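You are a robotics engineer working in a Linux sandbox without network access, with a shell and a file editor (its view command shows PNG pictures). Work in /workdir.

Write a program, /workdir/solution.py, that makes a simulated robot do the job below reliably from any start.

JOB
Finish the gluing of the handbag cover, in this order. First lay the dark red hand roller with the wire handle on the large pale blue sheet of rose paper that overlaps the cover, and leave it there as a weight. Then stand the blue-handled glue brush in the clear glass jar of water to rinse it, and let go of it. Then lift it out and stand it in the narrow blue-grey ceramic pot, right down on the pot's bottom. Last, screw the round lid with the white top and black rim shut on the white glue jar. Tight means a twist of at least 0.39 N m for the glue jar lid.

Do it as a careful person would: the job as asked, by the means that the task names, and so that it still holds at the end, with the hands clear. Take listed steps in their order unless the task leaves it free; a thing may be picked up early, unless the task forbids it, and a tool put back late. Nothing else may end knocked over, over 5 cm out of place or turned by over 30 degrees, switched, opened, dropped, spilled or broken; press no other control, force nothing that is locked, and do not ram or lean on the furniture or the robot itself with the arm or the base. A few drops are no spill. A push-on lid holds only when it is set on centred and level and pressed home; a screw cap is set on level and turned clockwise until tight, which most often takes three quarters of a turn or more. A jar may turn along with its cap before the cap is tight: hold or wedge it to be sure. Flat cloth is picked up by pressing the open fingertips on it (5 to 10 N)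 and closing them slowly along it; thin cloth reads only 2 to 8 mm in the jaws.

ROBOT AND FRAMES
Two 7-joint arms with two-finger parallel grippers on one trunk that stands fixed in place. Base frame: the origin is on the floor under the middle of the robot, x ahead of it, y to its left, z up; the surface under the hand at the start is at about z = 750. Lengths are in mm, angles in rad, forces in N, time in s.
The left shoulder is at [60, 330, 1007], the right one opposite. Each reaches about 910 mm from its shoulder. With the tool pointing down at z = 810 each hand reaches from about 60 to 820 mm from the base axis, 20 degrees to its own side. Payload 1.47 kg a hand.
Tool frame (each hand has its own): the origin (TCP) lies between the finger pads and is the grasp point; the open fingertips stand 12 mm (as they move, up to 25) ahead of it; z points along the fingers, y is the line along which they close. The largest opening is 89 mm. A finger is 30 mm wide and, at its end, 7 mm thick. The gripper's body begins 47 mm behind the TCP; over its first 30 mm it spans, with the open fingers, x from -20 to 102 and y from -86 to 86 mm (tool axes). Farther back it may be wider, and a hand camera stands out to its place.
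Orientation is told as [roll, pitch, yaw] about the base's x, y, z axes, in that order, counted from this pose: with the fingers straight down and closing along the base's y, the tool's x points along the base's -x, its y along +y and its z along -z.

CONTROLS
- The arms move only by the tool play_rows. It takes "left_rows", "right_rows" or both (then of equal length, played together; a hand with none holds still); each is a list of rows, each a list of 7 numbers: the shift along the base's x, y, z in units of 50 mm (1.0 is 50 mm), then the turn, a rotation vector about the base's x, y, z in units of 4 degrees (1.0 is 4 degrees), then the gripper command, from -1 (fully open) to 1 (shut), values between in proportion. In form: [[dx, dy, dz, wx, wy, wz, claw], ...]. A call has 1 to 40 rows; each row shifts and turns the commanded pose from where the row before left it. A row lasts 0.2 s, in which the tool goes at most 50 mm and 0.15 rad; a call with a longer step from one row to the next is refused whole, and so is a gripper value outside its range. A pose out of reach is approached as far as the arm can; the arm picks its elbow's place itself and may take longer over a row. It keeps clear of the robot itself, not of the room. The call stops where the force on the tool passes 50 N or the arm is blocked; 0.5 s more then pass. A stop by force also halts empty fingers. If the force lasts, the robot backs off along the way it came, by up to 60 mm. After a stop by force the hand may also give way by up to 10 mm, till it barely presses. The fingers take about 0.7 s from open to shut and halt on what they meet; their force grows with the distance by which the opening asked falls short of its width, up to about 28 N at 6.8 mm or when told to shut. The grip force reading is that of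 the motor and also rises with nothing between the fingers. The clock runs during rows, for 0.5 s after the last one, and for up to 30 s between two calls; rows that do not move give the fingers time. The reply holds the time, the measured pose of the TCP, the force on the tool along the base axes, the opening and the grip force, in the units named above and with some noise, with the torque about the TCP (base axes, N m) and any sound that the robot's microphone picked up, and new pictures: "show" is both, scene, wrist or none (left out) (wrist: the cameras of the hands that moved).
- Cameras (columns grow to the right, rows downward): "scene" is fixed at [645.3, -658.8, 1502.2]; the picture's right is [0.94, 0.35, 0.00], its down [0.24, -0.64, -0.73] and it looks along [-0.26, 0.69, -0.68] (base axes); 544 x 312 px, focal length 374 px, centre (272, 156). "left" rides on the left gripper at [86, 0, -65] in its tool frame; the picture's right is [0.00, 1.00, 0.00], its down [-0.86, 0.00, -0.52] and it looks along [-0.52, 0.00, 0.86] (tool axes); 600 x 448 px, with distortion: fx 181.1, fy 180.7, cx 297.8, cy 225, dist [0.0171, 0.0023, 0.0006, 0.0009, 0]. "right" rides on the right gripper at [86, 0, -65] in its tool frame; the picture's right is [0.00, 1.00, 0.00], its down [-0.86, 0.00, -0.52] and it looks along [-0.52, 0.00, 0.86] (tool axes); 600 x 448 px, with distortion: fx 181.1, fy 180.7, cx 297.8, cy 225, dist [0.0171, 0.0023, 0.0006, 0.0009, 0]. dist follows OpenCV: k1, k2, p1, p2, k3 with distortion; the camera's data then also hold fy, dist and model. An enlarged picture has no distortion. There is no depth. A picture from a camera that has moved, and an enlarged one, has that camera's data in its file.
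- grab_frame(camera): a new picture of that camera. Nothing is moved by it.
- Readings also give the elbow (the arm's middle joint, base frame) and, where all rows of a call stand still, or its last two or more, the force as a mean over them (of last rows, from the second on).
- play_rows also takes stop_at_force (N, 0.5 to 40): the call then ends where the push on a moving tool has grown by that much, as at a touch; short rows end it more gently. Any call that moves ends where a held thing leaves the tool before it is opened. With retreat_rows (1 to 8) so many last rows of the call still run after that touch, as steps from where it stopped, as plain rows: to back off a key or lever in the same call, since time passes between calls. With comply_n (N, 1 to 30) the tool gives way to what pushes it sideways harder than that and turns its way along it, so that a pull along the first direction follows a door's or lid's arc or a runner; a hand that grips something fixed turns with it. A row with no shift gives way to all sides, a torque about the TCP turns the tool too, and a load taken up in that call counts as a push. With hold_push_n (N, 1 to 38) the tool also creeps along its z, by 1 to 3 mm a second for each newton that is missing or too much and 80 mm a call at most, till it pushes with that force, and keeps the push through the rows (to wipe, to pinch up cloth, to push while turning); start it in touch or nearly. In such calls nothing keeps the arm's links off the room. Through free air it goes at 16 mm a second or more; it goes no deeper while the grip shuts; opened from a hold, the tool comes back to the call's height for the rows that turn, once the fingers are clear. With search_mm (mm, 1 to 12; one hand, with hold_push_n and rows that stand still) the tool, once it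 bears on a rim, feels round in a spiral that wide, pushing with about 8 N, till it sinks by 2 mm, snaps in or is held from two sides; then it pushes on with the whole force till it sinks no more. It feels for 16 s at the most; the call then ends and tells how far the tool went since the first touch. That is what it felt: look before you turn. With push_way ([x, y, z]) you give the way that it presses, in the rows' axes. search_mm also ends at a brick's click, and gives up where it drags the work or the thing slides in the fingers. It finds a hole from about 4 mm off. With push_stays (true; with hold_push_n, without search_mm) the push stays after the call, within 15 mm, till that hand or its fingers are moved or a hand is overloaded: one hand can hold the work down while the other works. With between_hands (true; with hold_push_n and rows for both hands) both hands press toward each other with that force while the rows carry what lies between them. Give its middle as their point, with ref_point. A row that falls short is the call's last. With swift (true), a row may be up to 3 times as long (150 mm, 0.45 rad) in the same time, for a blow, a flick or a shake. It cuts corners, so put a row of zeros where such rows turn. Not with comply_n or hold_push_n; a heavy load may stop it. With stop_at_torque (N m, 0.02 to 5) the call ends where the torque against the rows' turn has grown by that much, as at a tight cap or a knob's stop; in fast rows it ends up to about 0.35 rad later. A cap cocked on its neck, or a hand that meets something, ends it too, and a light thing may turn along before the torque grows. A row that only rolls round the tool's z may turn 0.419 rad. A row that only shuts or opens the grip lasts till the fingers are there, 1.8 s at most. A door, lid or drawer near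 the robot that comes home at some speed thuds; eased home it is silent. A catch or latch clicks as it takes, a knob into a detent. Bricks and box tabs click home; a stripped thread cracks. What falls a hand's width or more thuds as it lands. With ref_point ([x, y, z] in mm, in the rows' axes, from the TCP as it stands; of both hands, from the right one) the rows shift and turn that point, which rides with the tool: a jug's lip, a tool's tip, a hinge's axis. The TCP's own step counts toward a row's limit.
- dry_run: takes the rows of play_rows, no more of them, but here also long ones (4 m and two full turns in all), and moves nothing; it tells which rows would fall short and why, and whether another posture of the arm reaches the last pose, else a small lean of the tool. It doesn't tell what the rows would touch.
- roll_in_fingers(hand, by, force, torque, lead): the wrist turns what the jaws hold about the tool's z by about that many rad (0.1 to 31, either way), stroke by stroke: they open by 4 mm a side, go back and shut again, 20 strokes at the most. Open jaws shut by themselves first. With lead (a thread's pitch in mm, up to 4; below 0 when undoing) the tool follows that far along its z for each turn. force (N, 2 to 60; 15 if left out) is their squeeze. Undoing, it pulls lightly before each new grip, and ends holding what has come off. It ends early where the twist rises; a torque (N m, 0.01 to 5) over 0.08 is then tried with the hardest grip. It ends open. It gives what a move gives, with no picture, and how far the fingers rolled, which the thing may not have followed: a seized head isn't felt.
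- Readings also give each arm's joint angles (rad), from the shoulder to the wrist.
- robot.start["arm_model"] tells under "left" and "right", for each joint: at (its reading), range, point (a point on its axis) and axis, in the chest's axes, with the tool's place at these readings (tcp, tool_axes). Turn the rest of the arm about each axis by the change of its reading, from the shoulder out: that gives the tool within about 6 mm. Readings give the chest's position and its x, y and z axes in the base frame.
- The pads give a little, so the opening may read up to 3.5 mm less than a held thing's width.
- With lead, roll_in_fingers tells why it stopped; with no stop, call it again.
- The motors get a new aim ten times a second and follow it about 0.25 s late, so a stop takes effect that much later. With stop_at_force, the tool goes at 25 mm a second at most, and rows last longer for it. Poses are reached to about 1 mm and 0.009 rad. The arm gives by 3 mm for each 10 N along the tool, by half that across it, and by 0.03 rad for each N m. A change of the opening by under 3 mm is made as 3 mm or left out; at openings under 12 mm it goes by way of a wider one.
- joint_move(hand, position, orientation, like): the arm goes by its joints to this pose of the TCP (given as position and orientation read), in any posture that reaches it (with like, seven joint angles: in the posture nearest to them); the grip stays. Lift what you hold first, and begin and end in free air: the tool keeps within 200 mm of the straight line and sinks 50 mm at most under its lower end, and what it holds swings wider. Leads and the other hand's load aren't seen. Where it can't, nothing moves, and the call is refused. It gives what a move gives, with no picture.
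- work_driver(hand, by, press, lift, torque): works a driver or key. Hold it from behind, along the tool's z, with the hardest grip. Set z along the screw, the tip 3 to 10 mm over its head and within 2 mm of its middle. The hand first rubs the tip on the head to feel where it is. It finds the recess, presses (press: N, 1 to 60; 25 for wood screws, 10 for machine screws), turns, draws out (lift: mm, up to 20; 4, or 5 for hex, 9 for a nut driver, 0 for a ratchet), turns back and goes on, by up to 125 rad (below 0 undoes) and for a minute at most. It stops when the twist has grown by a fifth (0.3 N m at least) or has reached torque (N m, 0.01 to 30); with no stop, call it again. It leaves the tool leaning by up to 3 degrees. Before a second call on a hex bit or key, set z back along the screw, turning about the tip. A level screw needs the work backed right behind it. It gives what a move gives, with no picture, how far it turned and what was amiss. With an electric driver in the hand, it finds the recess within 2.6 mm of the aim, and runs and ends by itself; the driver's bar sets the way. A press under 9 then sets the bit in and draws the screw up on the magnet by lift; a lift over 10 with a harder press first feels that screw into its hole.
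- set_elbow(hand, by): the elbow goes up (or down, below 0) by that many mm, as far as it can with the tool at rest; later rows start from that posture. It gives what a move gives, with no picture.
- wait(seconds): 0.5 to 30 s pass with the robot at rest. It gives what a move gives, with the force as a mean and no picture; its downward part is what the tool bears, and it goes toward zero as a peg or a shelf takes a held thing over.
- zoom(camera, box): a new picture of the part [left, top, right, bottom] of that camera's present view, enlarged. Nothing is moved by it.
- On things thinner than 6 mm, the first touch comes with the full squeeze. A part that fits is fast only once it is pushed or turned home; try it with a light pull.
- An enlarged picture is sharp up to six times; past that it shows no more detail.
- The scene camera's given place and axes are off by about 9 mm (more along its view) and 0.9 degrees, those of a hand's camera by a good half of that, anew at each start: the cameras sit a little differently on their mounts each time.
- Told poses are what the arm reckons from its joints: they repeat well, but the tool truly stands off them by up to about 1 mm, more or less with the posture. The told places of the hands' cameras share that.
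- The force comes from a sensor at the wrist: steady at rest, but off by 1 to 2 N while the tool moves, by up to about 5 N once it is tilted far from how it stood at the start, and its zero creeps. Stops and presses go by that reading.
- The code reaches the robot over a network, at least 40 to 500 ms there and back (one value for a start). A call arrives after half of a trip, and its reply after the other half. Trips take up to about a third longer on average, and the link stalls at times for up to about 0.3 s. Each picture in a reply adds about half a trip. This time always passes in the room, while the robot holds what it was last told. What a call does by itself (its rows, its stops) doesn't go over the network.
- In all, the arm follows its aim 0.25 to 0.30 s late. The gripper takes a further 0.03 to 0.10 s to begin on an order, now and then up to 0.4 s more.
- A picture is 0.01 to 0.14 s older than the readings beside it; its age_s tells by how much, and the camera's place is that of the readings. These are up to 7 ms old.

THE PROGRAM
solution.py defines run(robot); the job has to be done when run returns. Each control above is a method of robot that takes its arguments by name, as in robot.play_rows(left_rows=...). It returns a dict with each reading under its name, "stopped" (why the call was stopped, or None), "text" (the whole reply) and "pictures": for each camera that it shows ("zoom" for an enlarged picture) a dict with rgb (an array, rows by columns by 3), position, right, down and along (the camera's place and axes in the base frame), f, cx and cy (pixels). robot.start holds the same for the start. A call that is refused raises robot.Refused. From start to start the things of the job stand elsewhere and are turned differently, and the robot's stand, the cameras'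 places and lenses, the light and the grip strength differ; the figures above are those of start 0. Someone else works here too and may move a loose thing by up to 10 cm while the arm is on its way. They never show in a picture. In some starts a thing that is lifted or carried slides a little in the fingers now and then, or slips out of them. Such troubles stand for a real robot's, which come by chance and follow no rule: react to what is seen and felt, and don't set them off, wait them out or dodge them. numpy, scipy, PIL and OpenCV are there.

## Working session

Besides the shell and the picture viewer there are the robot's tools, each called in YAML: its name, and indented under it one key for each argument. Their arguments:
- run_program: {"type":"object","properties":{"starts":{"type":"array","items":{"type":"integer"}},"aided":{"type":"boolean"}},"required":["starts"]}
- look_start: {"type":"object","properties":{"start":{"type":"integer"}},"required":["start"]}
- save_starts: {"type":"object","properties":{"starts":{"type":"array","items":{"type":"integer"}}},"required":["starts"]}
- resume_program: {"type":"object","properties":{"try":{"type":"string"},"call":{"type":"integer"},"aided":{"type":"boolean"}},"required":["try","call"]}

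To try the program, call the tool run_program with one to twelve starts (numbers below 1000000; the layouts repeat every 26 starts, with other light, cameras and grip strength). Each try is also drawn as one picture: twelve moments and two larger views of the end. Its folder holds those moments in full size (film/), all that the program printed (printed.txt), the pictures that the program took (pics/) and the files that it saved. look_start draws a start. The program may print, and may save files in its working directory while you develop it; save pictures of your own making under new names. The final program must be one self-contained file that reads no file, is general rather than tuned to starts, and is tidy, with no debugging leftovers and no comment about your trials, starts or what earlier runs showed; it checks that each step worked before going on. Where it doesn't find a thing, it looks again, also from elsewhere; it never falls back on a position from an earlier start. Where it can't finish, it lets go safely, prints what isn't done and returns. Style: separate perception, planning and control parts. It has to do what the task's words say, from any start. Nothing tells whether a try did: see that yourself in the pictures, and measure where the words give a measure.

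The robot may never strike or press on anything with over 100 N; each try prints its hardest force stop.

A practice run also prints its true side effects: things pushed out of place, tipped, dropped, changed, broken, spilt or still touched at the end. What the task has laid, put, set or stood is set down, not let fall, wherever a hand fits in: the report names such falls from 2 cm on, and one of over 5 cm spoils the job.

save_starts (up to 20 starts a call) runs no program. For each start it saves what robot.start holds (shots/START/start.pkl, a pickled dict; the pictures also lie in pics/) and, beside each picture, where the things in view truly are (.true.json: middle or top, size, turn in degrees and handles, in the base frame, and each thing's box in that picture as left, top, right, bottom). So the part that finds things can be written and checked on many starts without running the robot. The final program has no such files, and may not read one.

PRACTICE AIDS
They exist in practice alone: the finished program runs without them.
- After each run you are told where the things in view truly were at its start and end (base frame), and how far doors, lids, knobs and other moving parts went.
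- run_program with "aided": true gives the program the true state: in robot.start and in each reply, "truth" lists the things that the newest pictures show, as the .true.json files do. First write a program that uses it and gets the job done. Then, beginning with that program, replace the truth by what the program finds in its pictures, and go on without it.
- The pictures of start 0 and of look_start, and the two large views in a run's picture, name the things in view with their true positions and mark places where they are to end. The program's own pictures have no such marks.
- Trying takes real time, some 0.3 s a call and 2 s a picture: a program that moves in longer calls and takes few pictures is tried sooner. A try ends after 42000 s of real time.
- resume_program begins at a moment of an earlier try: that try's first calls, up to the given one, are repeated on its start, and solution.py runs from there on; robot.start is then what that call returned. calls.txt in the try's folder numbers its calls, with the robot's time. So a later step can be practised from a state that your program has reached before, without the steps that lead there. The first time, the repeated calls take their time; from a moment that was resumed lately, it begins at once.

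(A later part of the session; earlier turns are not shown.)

```bash
cd /workdir; cat src/00_head.py src/10_geometry.py src/30_kinematics.py src/32_routes.py
```

```text
"""Finish the gluing of the handbag cover.

The roller is laid on the rose paper, the brush is rinsed in the glass and stood
in the pot, and the lid is screwed onto the glue jar while the other hand holds it.

Parts: shapes and geometry, perception, planning, control, and the job itself.
Lengths are in mm, angles in rad, forces in N, torques in N m; poses are 4 x 4
matrices in the base frame.
"""
import itertools
import math
from collections import namedtuple
from contextlib import suppress
from functools import cache, cached_property

import cv2
import numpy as np
from scipy import ndimage
from scipy.linalg import block_diag
from scipy.spatial.distance import cdist
from scipy.spatial.transform import Rotation

deg = math.radians


class Setback(Exception):
    """A step did not go as planned; it can be tried again after a new look."""


# =============================================================================
# Shapes and geometry
# =============================================================================

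TABLE = 750.0
WORK_AREA = (120.0, -540.0), (900.0, 540.0)
CELL = 5.0
UP = np.array([0.0, 0.0, 1.0])
SIDES = {"left": 1.0, "right": -1.0}
FINGERS_DOWN = np.diag([-1.0, 1.0, -1.0])
OPEN = 89.0
CAMERA_PLACE = np.array([86.0, 0.0, -65.0])  # in the tool frame

# Each thing has a frame of its own. That of a vessel, of the lid and of the paper lies in the middle
# of its underside. The roller's lies on the table under its middle, with x pointing away from the
# handle. The brush's lies where its handle is gripped, with z pointing to the bristles.
Vessel = namedtuple("Vessel", "radius height mouth")
VESSELS = {"glass": Vessel(35.0, 95.0, 32.5), "pot": Vessel(26.0, 85.0, 22.0), "jar": Vessel(33.0, 74.0, 25.0)}
VESSEL_FLOOR = 5.0
LID_RADIUS, LID_TOP_RADIUS, LID_HEIGHT = 31.0, 27.8, 12.5
LID_HOVERING, LID_SEATED, LID_HALF_ON = 87.0, 67.0, 65.5  # heights of its underside over the jar's foot
PAPER_SIZE = np.array([210.0, 148.0])
ROLLER_RADIUS, ROLLER_HANDLE = 11.0, 106.0
BRUSH_END, BRUSH_FERRULE, BRUSH_BRISTLES, BRUSH_TIP = -32.0, 95.0, 119.0, 143.0  # along its z
BRUSH_PROFILE = [-32.0, 18.0, 68.0, 95.0], [3.0, 5.3, 7.0, 5.5]  # the handle's radius along z

# The room that the things take, as cylinders: one end, the other end, the radius.
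CYLINDERS = {
    **{name: [((0, 0, 0), (0, 0, vessel.height), vessel.radius)] for name, vessel in VESSELS.items()},
    "lid": [((0, 0, 0), (0, 0, LID_HEIGHT), LID_RADIUS)],
    "roller": [((0, -46, 11), (0, 46, 11), 11.0), ((-16, -42, 8), (-16, 42, 8), 6.0),
               ((-18, 0, 9), (-ROLLER_HANDLE, 0, 9), 9.0)],
    "brush": [((0, 0, BRUSH_END), (0, 0, BRUSH_FERRULE), 6.0), ((0, 0, BRUSH_FERRULE), (0, 0, BRUSH_TIP), 10.0)],
    "paper": [],
}


def unit(v):
    v = np.asarray(v, float)
    return v / np.maximum(np.linalg.norm(v, axis=-1, keepdims=True), 1e-12)


def distance(a, b):
    return float(np.linalg.norm(np.asarray(a) - b))


def wrap(angle):
    return (angle + math.pi) % (2 * math.pi) - math.pi


def heading(azimuth):
    """Level unit vector(s) at the given azimuth(s)."""
    return np.stack([np.cos(azimuth), np.sin(azimuth), np.zeros_like(azimuth)], -1)


def azimuth_of(v):
    return math.atan2(v[1], v[0])


def raised(xy, height=0.0):
    """The point(s) that high over the table."""
    xy = np.asarray(xy, float)[..., :2]
    return np.concatenate([xy, np.full(xy.shape[:-1] + (1,), TABLE + height)], -1)


def turn(vector):
    return Rotation.from_rotvec(np.asarray(vector, float)).as_matrix()


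def turn_vector(matrix):
    return Rotation.from_matrix(matrix).as_rotvec()


def turn_between(a, b):
    """Rotation vector of the shortest turn from direction a to direction b."""
    axis = np.cross(a, b)
    sine = np.linalg.norm(axis)
    return axis * (math.atan2(sine, np.dot(a, b)) / max(sine, 1e-9))


def make_pose(rotation, point, local=(0.0, 0.0, 0.0)):
    """The pose(s) with this rotation whose point `local` lies at `point`."""
    origin = np.asarray(point, float) - rotation @ np.asarray(local, float)
    pose = np.zeros(origin.shape[:-1] + (4, 4))
    pose[..., :3, :3], pose[..., :3, 3], pose[..., 3, 3] = rotation, origin, 1.0
    return pose


def nudged(pose, twist):
    """The pose(s) after a shift and a turn about its own origin, six numbers in the base's axes."""
    return make_pose(turn(twist[..., 3:]) @ pose[:3, :3], pose[:3, 3] + twist[..., :3])


def shifted(pose, by):
    return make_pose(pose[:3, :3], pose[:3, 3] + by)


def twist_about(pose, vector, point):
    """The twist that gives the pose a small turn about an axis through `point`."""
    return [*np.cross(vector, pose[:3, 3] - point), *vector]


def to_base(pose, points):
    """Points of a frame in the base frame; for many poses, a set of points for each."""
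    origin = pose[:3, 3] if pose.ndim == 2 else pose[:, None, :3, 3]
    return np.asarray(points, float) @ np.swapaxes(pose[..., :3, :3], -1, -2) + origin


def to_local(pose, points):
    return (np.asarray(points, float) - pose[:3, 3]) @ pose[:3, :3]


def leaning(azimuth, lean, camera_below=True):
    """Tool axes with the fingers `lean` off straight down, toward `azimuth`, closing level."""
    roll = 0.0 if camera_below else math.pi
    return turn(UP * azimuth) @ turn([0.0, -lean, 0.0]) @ turn(UP * roll) @ FINGERS_DOWN


def pose_distance(a, b):
    """How far apart two poses are, with a turn counted as at 150 mm from its axis."""
    return math.hypot(distance(a[:3, 3], b[:3, 3]), 150.0 * np.linalg.norm(turn_vector(a[:3, :3] @ b[:3, :3].T)))


def interpolate(start, goal, step, step_turn):
    """Poses on the straight way from start (left out) to goal."""
    shift = goal[:3, 3] - start[:3, 3]
    vector = turn_vector(goal[:3, :3] @ start[:3, :3].T)
    count = max(1, math.ceil(max(np.linalg.norm(shift) / step, np.linalg.norm(vector) / step_turn)))
    return [make_pose(turn(vector * k) @ start[:3, :3], start[:3, 3] + shift * k)
            for k in np.arange(1, count + 1) / count]


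def densify(path, step, step_turn):
    """The path with poses put in between, its first pose left out."""
    return [pose for a, b in zip(path, path[1:]) for pose in interpolate(a, b, step, step_turn)]


def fingertip(gap):
    """How far the fingertips stand ahead of the TCP; the fingers swing on 55 mm links."""
    return math.sqrt(55.0 ** 2 - (gap / 2 - 8.9) ** 2) - 30.0


def hand_boxes(gap):
    """The hand as boxes in the tool frame: array of (low corner, high corner)."""
    y, z = gap / 2, fingertip(gap)
    finger = [
        [(-15.5, y, z - 42), (15.5, y + 7, z)],
        [(-11, y + 7, z - 42), (11, y + 14, z - 10)],
        [(-15, y + 2, z - 58), (15, y + 27, z - 42)],
        [(-15, y - 8, z - 72), (15, y + 40, z - 58)],
        [(-8, 30, -90), (8, y + 51, z - 68)],
    ]
    mirrored = [[(a[0], -b[1], a[2]), (b[0], -a[1], b[2])] for a, b in finger]
    body = [
        [(-31, -52, -80), (31, 52, -47)],
        [(-37, -52, -150), (37, 52, -80)],
        [(-40, -53, -250), (40, 53, -150)],
        [(-58, -16, -122), (-30, 16, -82)],
        [(30, -6, -128), (80, 6, -88)],
        [(73, -14, -101), (109, 14, -67)],
    ]
    return np.array(finger + mirrored + body, float)


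def box_corners(boxes):
    """The eight corners of each box."""
    choice = np.array(list(itertools.product((0, 1), repeat=3)))
    return boxes[:, choice, np.arange(3)]


def along_z(distances):
    return np.multiply.outer(distances, UP)


def circle(count):
    return heading(np.arange(count) * 2 * math.pi / count)


def outside(excess):
    """Signed distance from a body, given by how far a point lies beyond it in each of its directions."""
    return np.linalg.norm(np.maximum(excess, 0.0), axis=-1) + np.minimum(excess.max(-1), 0.0)


def thing_distance(name, pose, points):
    """How far the points are from the thing."""
    nearest = np.full(points.shape[:-1], np.inf)
    for start, end, radius in CYLINDERS[name]:
        start, end = to_base(pose, [start, end])
        offset = points - (start + end) / 2
        along = offset @ unit(end - start)
        across = np.sqrt(np.maximum(np.einsum("...i,...i", offset, offset) - along ** 2, 0.0))
        nearest = np.minimum(nearest, outside(np.stack([across - radius, np.abs(along) - distance(start, end) / 2], -1)))
    return nearest


@cache
def thing_points(name):
    """Points all over the thing, in its frame."""
    parts = []
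    for start, end, radius in CYLINDERS[name]:
        ring = radius * circle(4 + int(radius / 2)) @ turn(turn_between(UP, np.subtract(end, start))).T
        parts.append((np.linspace(start, end, 2 + int(distance(start, end) / 14))[:, None] + ring).reshape(-1, 3))
    return np.vstack(parts)


@cache
def hand_points(gap):
    """Points all over the hand, in the tool frame."""
    parts = []
    for low, high in hand_boxes(gap):
        spacing = 13.0 if high[2] > -100 else 24.0
        grid = np.array(list(itertools.product(*(np.linspace(a, b, 2 + int((b - a) / spacing)) for a, b in zip(low, high)))))
        parts.append(grid[((grid == low) | (grid == high)).any(1)])
    return np.vstack(parts)


# =============================================================================
# Planning
# =============================================================================

class Chain:
    """Kinematics of one arm, from the model that the robot tells."""

    RELAXED = np.array([0.6, 0.0, -0.4, 2.0, 0.0, 1.2, 0.0])

    def __init__(self, start, side):
        model = start["arm_model"][side]
        chest = make_pose(np.array(start["chest axes"]).T, start["chest position"])
        self.zero = np.array(model["at"])
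        self.low, self.high = np.array(model["range"]).T
        self.points = to_base(chest, model["point"])
        self.axes = unit(np.array(model["axis"]) @ chest[:3, :3].T)
        self.tool = chest @ make_pose(turn(turn_vector(np.array(model["tool_axes"]).T)), model["tcp"])
        self.shoulder = self.points[0]
        self._cross = np.cross(np.eye(3)[None], self.axes[:, None])

    def forward(self, joints):
        """For rows of joint angles: the tool's poses, and the joints' points and axes."""
        angle = (np.atleast_2d(joints) - self.zero)[..., None, None]
        spin = np.eye(3) + np.sin(angle) * self._cross + (1 - np.cos(angle)) * (self._cross @ self._cross)
        links = np.zeros(spin.shape[:2] + (4, 4))
        links[..., :3, :3] = spin
        links[..., :3, 3] = self.points - np.einsum("njab,jb->nja", spin, self.points)
        links[..., 3, 3] = 1.0
        for j in range(1, 7):
            links[:, j] = links[:, j - 1] @ links[:, j]
        points = np.einsum("njab,jb->nja", links[..., :3, :3], self.points) + links[..., :3, 3]
        axes = np.einsum("njab,jb->nja", links[..., :3, :3], self.axes)
        return links[:, -1] @ self.tool, points, axes

    def solve(self, pose, seeds, rounds):
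        """Damped least squares from each seed: the joint angles, and which of them got there."""
        joints = np.array(np.atleast_2d(seeds), float)
        for left in range(rounds, -1, -1):
            tool, points, axes = self.forward(joints)
            error = np.hstack([(pose[:3, 3] - tool[:, :3, 3]) / 300.0,
                               turn_vector(pose[:3, :3] @ tool[:, :3, :3].transpose(0, 2, 1))])
            miss = np.linalg.norm(error, axis=1)
            if left == 0 or miss.max() < 1e-3:
                return joints, miss < 4e-3
            jacobian = np.concatenate([np.cross(axes, tool[:, None, :3, 3] - points) / 300.0, axes], 2)
            normal = jacobian.transpose(0, 2, 1) @ jacobian + 1e-3 * np.eye(6)
            step = (jacobian @ np.linalg.solve(normal, error[..., None]))[..., 0]
            joints += step / np.maximum(1.0, np.abs(step).max(1, keepdims=True) / 0.4)

    def margin(self, joints):
        """How far the posture is from the nearest joint stop."""
        return np.minimum(joints - self.low, self.high - joints).min(-1)

    def strain(self, joints):
        """Grows as a posture gets odd, stretched, or near a joint stop or the wrist's dead point."""
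        q = np.atleast_2d(joints)
        odd = ((q - self.RELAXED) ** 2) @ np.array([0.08, 0.1, 0.12, 0.0, 0.1, 0.05, 0.0])
        return (odd + 4 * np.maximum(0, 0.35 - self.margin(q)) + 3 * np.maximum(0, 0.9 - q[:, 3])
                + 2 * np.maximum(0, 0.3 - np.abs(q[:, 5])))

    def postures(self, pose):
        """Different elbow-up postures that reach the pose, the most relaxed first."""
        seeds = np.array([[0.0, 0.0, swing, 2.0, roll, bend, 0.0] for swing in (0.3, -0.4, -1.1)
                          for roll, bend in ((0.0, 1.2), (1.3, 1.0), (-1.3, 1.0), (0.0, -0.6))])
        wrist = to_base(pose, [0.0, 0.0, -247.0]) - self.shoulder
        seeds[:, 0] = self.axes[0, 2] * azimuth_of(wrist) - seeds[:, 2]
        tool, _, axes = self.forward(seeds)
        seeds[:, 6] = np.einsum("na,na->n", turn_vector(pose[:3, :3] @ tool[:, :3, :3].transpose(0, 2, 1)), axes[:, 6])
        joints, reached = self.solve(pose, seeds, 25)
        joints[:, ::2] = wrap(joints[:, ::2])
        elbow = self.forward(joints)[1][:, 3]
        joints = joints[reached & (self.margin(joints) > 0.08) & (elbow[:, 2] > self.shoulder[2] + 60)]
        distinct = []
        for q in joints[np.argsort(self.strain(joints))] if len(joints) else []:
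            if all(np.abs(q - other).max() > 0.35 for other in distinct):
                distinct.append(q)
        return distinct

    def track(self, joints, poses):
        """The postures along a dense path, or None where the arm cannot follow it smoothly."""
        result = []
        for pose in poses:
            (following,), (reached,) = self.solve(pose, joints, 8)
            if not reached or self.margin(following) < 0.05 or np.abs(following - joints).max() > 0.7:
                return None
            joints = following
            result.append(joints)
        return np.array(result)

    def balls(self, joints):
        """The arm from its foot to the wrist as a string of balls: centres and radii."""
        (tool,), (points,), _ = self.forward(joints)
        foot = self.shoulder - UP * 260
        flange = to_base(tool, [0.0, 0.0, -247.0])
        knots = [foot, self.shoulder, points[3], points[5], flange, tool[:3, 3] - 170 * tool[:3, 2]]
        links = zip(knots, knots[1:], (5, 6, 8, 3, 3), (62.0, 68.0, 62.0, 52.0, 45.0))
        return np.vstack([np.c_[np.linspace(a, b, count), np.full(count, radius)] for a, b, count, radius in links])


# An arm at one moment; a thing in its hand, with its pose in the tool frame; and a way through some
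# poses, with the joint angles at its start, the arm at its end, and what speaks against it.
Stance = namedtuple("Stance", "chain pose joints gap")
Load = namedtuple("Load", "name pose")
Route = namedtuple("Route", "path joints end cost")

TRAVEL_HEIGHT = TABLE + 320.0  # the empty hand goes by its joints only up here
ARMS_APART = 30.0  # the robot does not let an arm come nearer to the other one


class Room:
    """What an arm has to keep clear of: the table, what is on it but the `spared` things, the other arm."""

    def __init__(self, scene, other, spared=()):
        self.scene, self.other = scene, other
        spared = {*spared, "lid"} if "jar" in spared and scene.lid_on_jar() else spared
        self.things = {name: pose for name, pose in scene.poses.items() if name not in spared}
        self.other_balls = other.chain.balls(other.joints) + [0.0, 0.0, 0.0, ARMS_APART]
        self.other_boxes = hand_boxes(other.gap)

    def clearance(self, points, radii=0.0):
        """The least distance between the balls (or points) and the obstacles, the table left aside."""
        points = points.reshape(-1, 3)
        radii = np.resize(radii, len(points))
        low = points[:, 2] - radii < TABLE + 230.0
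        gaps = [self.scene.clutter_distance(points[low]) - radii[low]]
        for name, pose in self.things.items():
            near = low & (np.abs(points[:, :2] - pose[:2, 3]).max(1) - radii < (90.0 if name in VESSELS else 190.0))
            gaps.append(thing_distance(name, pose, points[near]) - radii[near])
        local = to_local(self.other.pose, points)
        near = np.linalg.norm(local + 90.0 * UP, axis=1) - radii < 200.0
        excess = np.abs(local[near, None] - self.other_boxes.mean(1)) - np.ptp(self.other_boxes, axis=1) / 2
        gaps.append(outside(excess).min(1) - radii[near])
        some = slice(None, None, 1 if radii.any() else 5)
        gaps.append((cdist(points[some], self.other_balls[:, :3]) - self.other_balls[:, 3]).min(1) - radii[some])
        return np.concatenate(gaps).min()

    def hand_clearance(self, poses, gap):
        """The same for the hand in these poses; only its fingers may come down to the table."""
        local = hand_points(round(gap))
        points = to_base(poses, local)
        return min(self.clearance(points), 2.0 * (points[:, local[:, 2] < -30.0, 2].min() - TABLE - 3.0))

    def load_clearance(self, poses, load):
        return self.clearance(to_base(poses @ load.pose, thing_points(load.name)))


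def crowding(clearance, least=2.0):
    """The cost of coming this near to something."""
    return math.inf if clearance < least else 2.5 * max(0.0, 1.0 - clearance / 30.0) ** 2


def sampled(path):
    return np.array([path[0], *densify(path, 25.0, 0.16)])


def follow(room, stance, path, cost=0.0):
    """The route of the arm from its stance along the path; None if it cannot go that way."""
    if cost == math.inf:
        return None
    chain = stance.chain
    postures = chain.track(stance.joints, densify([stance.pose, *path], 45.0, 0.25))
    if postures is None:
        return None
    balls = np.vstack([chain.balls(joints)[5:] for joints in postures[::-2]])
    cost += crowding(room.clearance(balls[:, :3], balls[:, 3]) / 2) + chain.strain(postures).max()
    return Route(path, stance.joints, stance._replace(pose=path[-1], joints=postures[-1]), cost) if cost < math.inf else None


def overhead(chain, pose):
    """A pose at travel height from which the hand can come down to this one."""
    wrist = to_base(pose, -247.0 * UP)
    out = (wrist - chain.shoulder) * [1.0, 1.0, 0.0]
    inward = unit(out) * (np.clip(np.linalg.norm(out), 230.0, 500.0) - np.linalg.norm(out))
    return shifted(pose, inward + UP * max(0.0, TRAVEL_HEIGHT - pose[2, 3]))


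def ways_down(room, chain, path, gap):
    """The routes from overhead along the path, one for each posture that can take it."""
    path = [overhead(chain, path[0]), *path]
    cost = crowding(room.hand_clearance(path[-1][None], gap))
    postures = chain.postures(path[-1]) if cost < math.inf else []
    cost = crowding(room.hand_clearance(sampled(path), gap)) if postures else math.inf
    routes = []
    for joints in postures[:3]:
        end = Stance(chain, path[-1], joints, gap)
        back = follow(room, end, path[-2::-1], cost)
        if back:
            routes.append(Route(path, back.end.joints, end, max(back.cost, cost + chain.strain(joints)[0])))
    return routes


def way_out(room, stance, back):
    """The path on which the empty hand leaves for travel height, at first along `back`."""
    routes = []
    for length, rise in itertools.product((110.0, 60.0, 25.0), (0.0, 70.0)):
        path = [shifted(stance.pose, length * back), shifted(stance.pose, length * back + rise * UP)]
        path.append(overhead(stance.chain, path[-1]))
        routes.append(follow(room, stance, path, crowding(room.hand_clearance(sampled(path), stance.gap), -30.0)
                             + (110.0 - length) / 150.0))
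    routes = [route for route in routes if route]
    return min(routes, key=lambda route: route.cost).path if routes else [shifted(stance.pose, 110.0 * back)]


def swings(start, goal):
    """Ways to turn from one pose to another, tilting evenly while swinging about the upright either way round."""
    change = Rotation.from_matrix(goal[:3, :3] @ start[:3, :3].T).as_quat()
    yaw = wrap(2 * math.atan2(change[2], change[3]))
    tilt = turn_vector(turn(-yaw * UP) @ goal[:3, :3] @ start[:3, :3].T)
    shares = np.linspace(0.0, 1.0, 7)[:, None]
    places = start[:3, 3] + shares * (goal[:3, 3] - start[:3, 3])
    for swing in [yaw] + [yaw - math.copysign(2 * math.pi, yaw)] * int(abs(yaw) > deg(100)):
        yield abs(swing), list(make_pose(turn(shares * swing * UP) @ turn(shares * tilt) @ start[:3, :3], places))


def way_across(room, stance, load, arrival, lifts=(25.0, 55.0, 95.0, 140.0, 200.0)):
    """The route that carries the load, as low as is safe, to the first pose of `arrival`, and goes on along that."""
    start, goal = stance.pose, arrival[0]
    arriving = room.hand_clearance(sampled(arrival), stance.gap)
    best = None
    for lift in lifts if crowding(arriving) < math.inf else ():
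        up = shifted(start, lift * UP)
        over = shifted(goal, max(0.0, up[2, 3] - goal[2, 3]) * UP)
        for swing, across in swings(up, over):
            poses = sampled([*across, goal])
            lowest = to_base(poses @ load.pose, thing_points(load.name))[..., 2].min() - TABLE
            clearance = min(room.load_clearance(poses, load), room.hand_clearance(poses, stance.gap), 8.0 * lowest)
            cost = 2.0 * crowding(clearance, 6.0) + crowding(arriving) + lift / 250.0 + 0.1 * swing
            if best is None or cost < best.cost:
                route = follow(room, stance, [*across, *arrival], cost)
                best = route if route and (best is None or route.cost < best.cost) else best
        if clearance > 25.0:
            break
    return best


def cheapest(options, routes_of, patience=6):
    """The (option, route) of least cost. Options begin with a cost of their own, and are tried in that order."""
    best, least, found = None, math.inf, 0
    for option in sorted(options, key=lambda option: option[0]):
        if option[0] >= least or found >= patience:
            break
        routes = [route for route in routes_of(option) if route]
        found += bool(routes)
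        for route in routes:
            if option[0] + route.cost < least:
                least = option[0] + route.cost
                best = option, route._replace(cost=least)
    return best
```

```bash
cd /workdir; cat src/34_plans.py src/40_control.py
```

```text
# A way to take a thing: the pose of the tool, the direction in which it backs off, the opening before.
Grip = namedtuple("Grip", "cost side pose back opening")
# A place for a held thing: its pose there, and the shifts from there through which it arrives.
Goal = namedtuple("Goal", "cost pose arrival")
# The hand that holds the jar, and the pose of the jar, whose x then points to that hand.
Workplace = namedtuple("Workplace", "side pose")

WIDTHS = {"roller": 11.5, "brush": 8.8, "lid": 61.0, "jar": 65.5}  # what the jaws read when they hold it
FAR, NEAR = 120.0, 55.0  # from where the hand looks at a thing that it is about to take
CLEAR_OF_TABLE = 1.2
HOLDER_LEAN, TURNER_LEAN, FLIPPER_LEAN, STROKE = deg(65), deg(22), deg(36), deg(25)


def finger_depth(rotation, gap):
    """How far the lowest corner of the fingertips lies under the TCP."""
    return 15.0 * abs(rotation[2, 0]) + (gap / 2 + 7.0) * abs(rotation[2, 1]) - fingertip(gap) * rotation[2, 2]


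def over_table(rotation, gap, point, across):
    """The pose in which the fingertips just clear the table, with `point` between the pads at x = `across`."""
    ahead = (point[2] - TABLE - CLEAR_OF_TABLE - finger_depth(rotation, gap) - rotation[2, 0] * across) / rotation[2, 2]
    return make_pose(rotation, point, (across, 0.0, ahead))


def tool_azimuth(pose):
    """Where a tool that closes level, with its camera below, leans toward."""
    return azimuth_of(np.cross(pose[:3, 1], UP))


def awkwardness(chain, pose):
    """A guess, without kinematics, at how hard the pose is to reach."""
    wrist = to_base(pose, -247.0 * UP) - chain.shoulder
    out = np.linalg.norm(wrist[:2])
    facing = unit(wrist * [1.0, 1.0, 0.0]) @ pose[:3, 2]
    return (max(0.0, np.linalg.norm(wrist) - 560.0) / 150.0 + max(0.0, 260.0 - out) / 150.0
            + 0.8 * max(0.0, 0.3 - facing))


def held_pose(name, thing, tool):
    """Where the thing will be in the tool frame once the pads have centred it, and lined it up."""
    pose = np.linalg.inv(tool) @ thing
    if name != "roller":
        pose[:3, :3] = turn([0.0, math.atan2(pose[0, 2], pose[2, 2]), 0.0])
    pose[1, 3] = 0.0
    return pose


def holder_pose(foot, azimuth):
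    """The hand takes the jar's body from the side, with its camera on top."""
    return make_pose(leaning(azimuth, HOLDER_LEAN, camera_below=False), raised(foot, 29.0), (0.0, 0.0, 12.0))


def turner_pose(foot, azimuth, height=0.0):
    """The hand holds a lid that is `height` over the table, leaning clear of the hand that holds the jar."""
    grip = over_table(leaning(azimuth, TURNER_LEAN), WIDTHS["lid"], raised(foot, 8.0), 7.0)
    return shifted(grip, height * UP)


def lid_arrival(azimuth):
    """The lid comes in from the turning hand's side, under the other hand's camera."""
    return [35.0 * UP - 60.0 * heading(azimuth), -15.0 * heading(azimuth)]


class Planner:
    """Chooses hands, grips and routes for the scene as it is known; `stances()` tells where the arms are."""

    def __init__(self, scene, stances):
        self.scene, self.stances = scene, stances

    def room(self, side, *spared):
        return Room(self.scene, self.stances()[other_side(side)], spared)

    def chain(self, side):
        return self.stances()[side].chain

    def take(self, name, grips, sequel=None, spared=()):
        """The best grip and the route to it. `sequel(side, stance, load)` is the route that has to follow."""
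        rooms = {side: self.room(side, name, *spared) for side in SIDES}

        def routes_of(grip):
            path = [shifted(grip.pose, length * grip.back) for length in (FAR, 0.0)]
            load = Load(name, held_pose(name, self.scene[name], grip.pose))
            for route in ways_down(rooms[grip.side], self.chain(grip.side), path, grip.opening):
                then = sequel(grip.side, route.end._replace(gap=WIDTHS[name]), load) if sequel else route._replace(cost=0.0)
                yield then and route._replace(cost=route.cost + then.cost)

        ranked = [grip._replace(cost=grip.cost + awkwardness(self.chain(grip.side), grip.pose)) for grip in grips]
        return self._required(cheapest(ranked, routes_of), f"to take the {name}")

    def bring(self, side, stance, load, goals, patience=6):
        """The best goal and the route to it, or None."""
        room = self.room(side, load.name)
        release = np.linalg.inv(load.pose)

        def routes_of(goal):
            arrival = [shifted(goal.pose @ release, shift) for shift in (*goal.arrival, 0.0)]
            return [way_across(room, stance, load, arrival)] if stance.chain.postures(arrival[-1]) else []

        ranked = [goal._replace(cost=goal.cost + awkwardness(stance.chain, goal.pose @ release)) for goal in goals]
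        return cheapest(ranked, routes_of, patience)

    def deliver(self, side, load, goals):
        return self._required(self.bring(side, self.stances()[side], load, goals), f"to carry the {load.name}")

    def then_to(self, goals):
        """A sequel for `take`: the thing has to get to one of the goals."""
        return lambda side, stance, load: (self.bring(side, stance, load, goals, patience=2) or (None, None))[1]

    @staticmethod
    def _required(choice, purpose):
        if choice is None:
            raise Setback(f"there is no free way {purpose}")
        return choice

    # The roller

    def roller_grips(self):
        """From above, on the two wires of the handle, close behind the roller."""
        point = to_base(self.scene["roller"], (-39.0, 0.0, 6.5))
        azimuth = azimuth_of(self.scene["roller"][:3, 0])
        return [Grip(0.6 * abs(lean) + 0.3 * (flip == 0.0), side,
                     over_table(leaning(azimuth + flip, lean), WIDTHS["roller"], point, 18.0 * lean), UP, 34.0)
                for side in SIDES for flip in (0.0, math.pi) for lean in (0.0, deg(20), -deg(20))]

    def take_roller(self):
        return self.take("roller", self.roller_grips(), self.then_to(self.roller_goals()))

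    def roller_goals(self):
        """On the middle of the paper, and along it, with as little turning as may be."""
        now, along = (azimuth_of(self.scene[name][:3, 0]) for name in ("roller", "paper"))
        return [Goal(0.3 * abs(wrap(along + angle - now)) + 0.5 * abs(math.sin(angle)),
                     make_pose(turn(UP * (along + angle)), self.scene.place("paper") + UP, (-35.0, 0.0, 0.0)), [60.0 * UP])
                for angle in np.arange(0.0, 2 * math.pi, deg(30))]

    # The brush

    def brush_grips(self):
        """Near the handle's end, slanting toward the bristles, which the camera then has in view."""
        brush = self.scene["brush"]
        if self.scene.vessel_of_brush():
            poses = [(slant, brush @ make_pose(turn(UP * roll) @ turn([0.0, -slant, 0.0]), np.zeros(3), (0.0, 0.0, 12.0)))
                     for slant in (deg(45), deg(30), deg(60)) for roll in np.arange(0.0, 2 * math.pi, deg(20))]
            return [Grip(0.8 * abs(slant - deg(45)) + 0.6 * abs(pose[2, 1]), side, pose, -pose[:3, 2], 44.0)
                    for slant, pose in poses if pose[2, 2] < -0.2 for side in SIDES]
        grips = []
        for along, lean, roll, flip in itertools.product((0.0, -13.0, 20.0), (15.0, 0.0, 30.0, -15.0), (0.0, -12.0, 12.0), (0, 1)):
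            rotation = turn(deg(roll) * brush[:3, 2]) @ leaning(azimuth_of(brush[:3, 2]), deg(lean), camera_below=flip)
            pose = over_table(rotation, WIDTHS["brush"], to_base(brush, along * UP), deg(lean) * (11.0 if flip else -11.0))
            cost = abs(along) / 25.0 + abs(lean - 15.0) / 70.0 + abs(roll) / 12.0 + 0.8 * flip
            grips += [Grip(cost, side, pose, UP, 26.0) for side in SIDES]
        return grips

    def brush_goals(self, vessel, failed=()):
        """On the vessel's bottom, leaning away from the hand, as it will when let go.

        In the pot it should not lean toward the jar, and nowhere as in the poses that have `failed`."""
        foot = self.scene.place(vessel)
        lean, aside = (deg(17), 9.0) if vessel == "glass" else (deg(6), 4.0)
        to_jar = self.scene.poses.get("jar", np.eye(4))[:3, 3] - foot
        in_the_way = 0.4 * (vessel == "pot" and np.linalg.norm(to_jar) < 180.0)
        return [Goal(in_the_way * (1.0 + unit(to_jar) @ heading(azimuth))
                     + sum(2.0 for pose in failed if abs(wrap(tool_azimuth(pose) - azimuth)) < deg(30)),
                     make_pose(leaning(azimuth, -lean), foot + VESSEL_FLOOR * UP - aside * heading(azimuth), BRUSH_TIP * UP),
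                     [(VESSELS[vessel].height + 25.0) * UP])
                for azimuth in np.arange(0.0, 2 * math.pi, deg(20))]

    def brush_out(self, tool, load, vessel):
        """The path of the tool that sets the brush upright in the middle of the vessel, and then draws it out."""
        brush = tool @ load.pose
        rotation = turn(turn_between(brush[:3, 2], -UP)) @ brush[:3, :3]
        tip = self.scene.place(vessel) + (VESSEL_FLOOR + 12.0) * UP
        upright = make_pose(rotation, tip, BRUSH_TIP * UP) @ np.linalg.inv(load.pose)
        return [upright, shifted(upright, VESSELS[vessel].height * UP)]

    def brush_out_then_to(self, goals):
        """A sequel for `take`: the brush is drawn out of its vessel, and then has to get to one of the goals."""
        def sequel(side, stance, load):
            path = self.brush_out(stance.pose, load, self.scene.vessel_of_brush())
            room = self.room(side, "brush")
            out = follow(room, stance, path, crowding(room.hand_clearance(sampled(path), stance.gap)))
            then = out and self.then_to(goals)(side, out.end, load)
            return then and then._replace(cost=then.cost + 0.5 * out.cost)
        return sequel

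    def take_brush(self, vessel):
        """The grip on the brush and the route to it; with that grip, the brush can be stood in the vessel."""
        sequel = self.brush_out_then_to if self.scene.vessel_of_brush() else self.then_to
        return self.take("brush", self.brush_grips(), sequel(self.brush_goals(vessel)))

    # The jar and its lid

    def free_spots(self, name):
        """Places around the thing at which there is room for it."""
        spots = [raised(self.scene.place(name) + length * way) for length in (45.0, 90.0, 140.0, 200.0) for way in circle(10)]
        return [spot for spot in spots if self.scene.has_room(name, spot)]

    def jar_goals(self, pose):
        return [Goal(0.0, pose, [8.0 * UP])]

    def take_jar(self, workplace):
        """The grip on the jar and the route to it; with that grip, the jar can be brought to the workplace."""
        foot = self.scene.place("jar")
        if distance(workplace.pose[:3, 3], foot) < 1.0:
            azimuths, sequel = [azimuth_of(workplace.pose[:3, 0])], None
        else:
            azimuths, sequel = np.arange(0.0, 2 * math.pi, deg(15)), self.then_to(self.jar_goals(workplace.pose))
        return self.take("jar", [Grip(0.0, workplace.side, holder_pose(foot, azimuth + math.pi), UP, OPEN) for azimuth in azimuths], sequel)

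    def take_lid(self, holder):
        """The grip on the lid and the route to it, for the hand that does not hold the jar."""
        side, lid = other_side(holder), self.scene.place("lid")
        if self.scene.lid_on_jar():
            pose = turner_pose(lid, tool_azimuth(self.stances()[holder].pose) + STROKE, lid[2] - TABLE)
            return self.take("lid", [Grip(0.0, side, pose, -pose[:3, 2], OPEN)], spared=["jar"])
        grips = [Grip(0.0, side, turner_pose(lid, azimuth), UP, 78.0) for azimuth in np.arange(0.0, 2 * math.pi, deg(12))]
        return self.take("lid", grips, self.then_to(self.lid_goals(holder)))

    def take_overturned_lid(self):
        lid = raised(self.scene.place("lid"), 8.0)
        grips = [Grip(0.0, side, over_table(leaning(azimuth, FLIPPER_LEAN), WIDTHS["lid"], lid, 9.0), UP, 78.0)
                 for side in SIDES for azimuth in np.arange(0.0, 2 * math.pi, deg(12))]
        return self.take("lid", grips, self.then_to(self.rim_goals()))

    def rim_goals(self):
        """The overturned lid on its rim, tilted a little past upright, on a free spot toward the table's middle."""
        return [Goal(distance(spot[:2], np.mean(WORK_AREA, 0)) / 400.0,
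                     make_pose(leaning(azimuth, -FLIPPER_LEAN - HOLDER_LEAN), spot + LID_RADIUS * UP, LID_HEIGHT / 2 * UP), [30.0 * UP])
                for spot in self.free_spots("lid") for azimuth in np.arange(0.0, 2 * math.pi, deg(30))]

    def turning_room(self, holder):
        return Room(self.scene, holder, ("jar", "lid"))

    def turnings(self, side, holder, foot):
        """The routes on which this hand comes in opposite the holding hand and makes a stroke on the lid."""
        azimuth = tool_azimuth(holder.pose)
        stroke = [turner_pose(foot, azimuth + angle, LID_SEATED) for angle in np.linspace(STROKE, -STROKE, 5)]
        hovering = turner_pose(foot, azimuth + STROKE, LID_HOVERING)
        path = [shifted(hovering, shift) for shift in (*lid_arrival(azimuth), 0.0)] + stroke
        return ways_down(self.turning_room(holder), self.chain(side), path, 72.0)

    def workplaces(self):
        """Choices of the holding hand and its pose for the screwing, where the jar stands or else nearby."""
        home = self.scene.place("jar")
        options = []
        for side, spot, azimuth in itertools.product(SIDES, [home, *self.free_spots("jar")], np.arange(0.0, 2 * math.pi, deg(15))):
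            turner, pose = self.chain(other_side(side)), holder_pose(spot, azimuth)
            lid_reach = distance(self.scene.place("lid")[:2], turner.shoulder[:2])
            cost = (distance(spot, home) / 200.0 + 0.8 * (spot is not home) + max(0.0, lid_reach - 700.0) / 30.0
                    + awkwardness(self.chain(side), pose) + awkwardness(turner, turner_pose(spot, azimuth + math.pi, LID_SEATED))
                    + 0.7 * (1.0 + SIDES[side] * math.sin(azimuth)))
            options.append((cost, side, pose, spot))
        return options

    def workplace(self):
        """Which hand is to hold the jar, and where, while the lid is screwed on."""
        rooms = {side: self.room(side, "jar") for side in SIDES}

        def routes_of(option):
            _, side, pose, spot = option
            for holding in ways_down(rooms[side], self.chain(side), [shifted(pose, FAR * UP), pose], OPEN)[:1]:
                for turning in self.turnings(other_side(side), holding.end._replace(gap=WIDTHS["jar"]), spot):
                    yield holding._replace(cost=holding.cost + turning.cost)

        (_, side, pose, spot), _ = self._required(cheapest(self.workplaces(), routes_of, 25), "for both hands to the jar")
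        return Workplace(side, make_pose(turn(UP * tool_azimuth(pose)), spot))

    def lid_goals(self, holder):
        """Over the jar's neck, turned as for the first stroke."""
        azimuth = tool_azimuth(self.stances()[holder].pose)
        pose = make_pose(turn(UP * (azimuth + STROKE)), self.scene.place("jar") + LID_HOVERING * UP)
        return [Goal(0.0, pose, lid_arrival(azimuth))]


def other_side(side):
    return "left" if side == "right" else "right"


def parking_pose(side):
    """High up beside the table, with the camera facing it."""
    return make_pose(leaning(-SIDES[side] * deg(60), deg(42)), [300.0, SIDES[side] * 500.0, TABLE + 400.0])


def survey_poses(side, number):
    """Three looks at the hand's half of the table, from sides far enough apart to calibrate its camera."""
    poses = []
    for azimuth, lean, back in ((0.0, 0.0, 170.0), (115.0, -18.0, 90.0), (225.0, 8.0, 200.0)):
        azimuth = SIDES[side] * deg(azimuth + (0.0, -25.0, 20.0)[number % 3])
        eye = raised([470.0, SIDES[side] * 170.0], 380.0) - back * heading(azimuth)
        poses.append(make_pose(leaning(azimuth, deg(lean)), eye, CAMERA_PLACE))
    return poses


# =============================================================================
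# Control
# =============================================================================

class Link:
    """The robot, and the newest readings that it gave."""

    def __init__(self, robot):
        self.robot = robot
        self.readings = robot.start

    def call(self, name, **arguments):
        plain = {key: np.asarray(value).tolist() for key, value in arguments.items()}
        try:
            reply = getattr(self.robot, name)(**plain)
        except self.robot.Refused as refusal:
            raise Setback(f"the robot refused a call: {refusal}") from None
        if name not in ("grab_frame", "zoom"):
            self.readings = reply
        return reply


class Hand:
    """One arm with its gripper and its camera."""

    BRISK, STEADY, SLOW, CREEP = (40.0, 0.14), (24.0, 0.10), (5.0, 0.04), (1.5, 0.02)  # per row
    TOUCH, PUSH, PRESS = 3.5, 5.0, 15.0

    def __init__(self, link, side):
        self.link, self.side = link, side
        self.chain = Chain(link.robot.start, side)
        self.opening = min(self.gap + 0.3, OPEN)
        self.load = None
        self.trail = []  # the poses through which the load has come

    def _reading(self, name):
        return np.array(self.link.readings[f"{self.side}_{name}"])

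    @property
    def pose(self):
        rotation = Rotation.from_euler("xyz", self._reading("orientation")).as_matrix() @ FINGERS_DOWN
        return make_pose(rotation, self._reading("position"))

    @property
    def gap(self):
        return float(self._reading("finger_gap"))

    @property
    def stance(self):
        return Stance(self.chain, self.pose, self._reading("joint angles"), self.gap)

    @property
    def load_pose(self):
        return self.pose @ self.load.pose

    def height_over(self, pose):
        return self.pose[2, 3] - pose[2, 3]

    def _row(self, shift=(0.0, 0.0, 0.0), vector=(0.0, 0.0, 0.0)):
        return [*np.divide(shift, 50.0), *np.divide(vector, deg(4)), 1.0 - 2.0 * self.opening / OPEN]

    def _play(self, rows, **options):
        """Play the rows; whether they were stopped. It is a setback if the load is lost on the way."""
        for first in range(0, len(rows), 40):
            stopped = self.link.call("play_rows", **{f"{self.side}_rows": rows[first:first + 40]}, **options)["stopped"]
            if self.load and not self.holds(self.load.name):
                name, self.load = self.load.name, None
                raise Setback(f"the {name} has slipped out of the fingers")
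            if stopped:
                return True
        return False

    def _follow(self, poses, **options):
        steps = zip([self.pose, *poses], poses)
        stopped = self._play([self._row(b[:3, 3] - a[:3, 3], turn_vector(b[:3, :3] @ a[:3, :3].T)) for a, b in steps], **options)
        self.trail += poses[:1 + np.argmin([pose_distance(pose, self.pose) for pose in poses])]
        return stopped

    def move(self, path):
        """Follow the path through free air."""
        stopped = self._follow(densify([self.pose, *path], *(self.STEADY if self.load else self.BRISK)))
        if not stopped and pose_distance(self.pose, path[-1]) > 3.0:
            stopped = self._follow(densify([self.pose, path[-1]], *self.SLOW))
        if stopped or pose_distance(self.pose, path[-1]) > 8.0:
            raise Setback(f"the {self.side} arm did not get through")

    def feel(self, path, further=0.0, force=TOUCH):
        """Follow the path slowly, and then creep `further` down, but stop at a touch; whether there was one."""
        poses = densify([self.pose, *path], *self.SLOW)
        if further:
            poses += interpolate(poses[-1], shifted(poses[-1], -further * UP), *self.CREEP)
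        return self._follow(poses, stop_at_force=force)

    def drag(self, shift):
        """Press the load on what it bears on, and then shift it along that."""
        count = math.ceil(np.linalg.norm(shift) / self.CREEP[0])
        self._play([self._row()] * 7 + [self._row(shift / count)] * count, hold_push_n=self.PRESS, push_way=-UP)

    def jump(self, pose, joints):
        """Go to a pose high over the table by the joints, into the given posture."""
        angles = Rotation.from_matrix(pose[:3, :3] @ FINGERS_DOWN).as_euler("xyz")
        self.link.call("joint_move", hand=self.side, position=pose[:3, 3], orientation=angles, like=joints)
        if pose_distance(self.pose, pose) > 15.0:
            raise Setback(f"the {self.side} arm did not get through")

    def set_opening(self, opening):
        self.opening = opening
        self._play([self._row()] * 3)

    def holds(self, name):
        return abs(self.gap - WIDTHS[name]) < 4.5

    def grasp(self, name, pose):
        """Shut the fingers on the thing that is in this pose."""
        self.set_opening(0.0)
        if not self.holds(name):
            raise Setback(f"the fingers have missed the {name}")
        self.load, self.trail = Load(name, held_pose(name, pose, self.pose)), [self.pose]

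    def let_go(self):
        """Open the fingers just clear of what they hold."""
        self.load = None
        self.set_opening(min(self.gap + 24.0, OPEN))

    def search_seat(self):
        """Feel round under a light push until the load sinks into its seat."""
        self._play([self._row()] * 3, hold_push_n=8.0, search_mm=4.0, push_way=-UP)

    def twist(self, point, angle, **options):
        """Turn clockwise about the upright through the point, pushing down lightly; whether that was stopped."""
        count = math.ceil(angle / deg(3))
        return self._play([self._row(vector=-UP * angle / count)] * count + [self._row()], hold_push_n=self.PUSH,
                          push_way=-UP, ref_point=point - self.pose[:3, 3], **options)

    def torque_about(self, point):
        """The torque on the tool about the upright through the point."""
        lever = (self.pose[:3, 3] - point) / 1000.0
        return (self._reading("wrist_torque") + np.cross(lever, self._reading("contact_force")))[2]

    def picture(self):
        return self.link.call("grab_frame", camera=self.side)["pictures"][self.side]

    def enlargement(self, box):
        return self.link.call("zoom", camera=self.side, box=np.round(box).astype(int))["pictures"]["zoom"]


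class Screwing:
    """A hand turns the lid that sits on the jar's neck, stroke by stroke, until it is tight."""

    SNUG, ENOUGH, AIM = 0.13, 0.45, 0.54  # N m; 0.39 count as tight
    COARSE, FINE = deg(12.5), deg(2)

    def __init__(self, hand, lid, grip):
        """`lid` is the lid's pose, and `grip` the hand's at the start of each stroke."""
        self.hand, self.lid, self.grip = hand, lid, grip
        self.snug = False

    def tighten(self):
        """Two strokes running have to show the twist, so that it cannot come from a hand meeting something."""
        twists = [0.0]
        while min(twists[-2:]) < self.ENOUGH:
            if len(twists) > 16:
                raise Setback("the lid does not get tight")
            twists.append(self._stroke())

    def _stroke(self):
        """Take a new grip and turn, in small steps once the lid is snug; the highest twist."""
        hand, axis = self.hand, self.lid[:3, 3]
        hand.let_go()
        hand.move([self.grip])
        slack = hand.torque_about(axis)
        hand.grasp("lid", self.lid)
        left, twists = 2 * STROKE, [0.0] * 4
        while left > deg(0.5) and twists[-1] < self.AIM and not self.ENOUGH < twists[-4] > twists[-1] - 0.02:
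            step = min(left, self.FINE if self.snug else self.COARSE)
            stopped = hand.twist(axis, step, stop_at_torque=self.AIM if self.snug else 0.3)
            twists.append(hand.torque_about(axis) - slack)
            self.snug = self.snug or stopped or twists[-1] > self.SNUG
            left -= step
        return max(twists)
```

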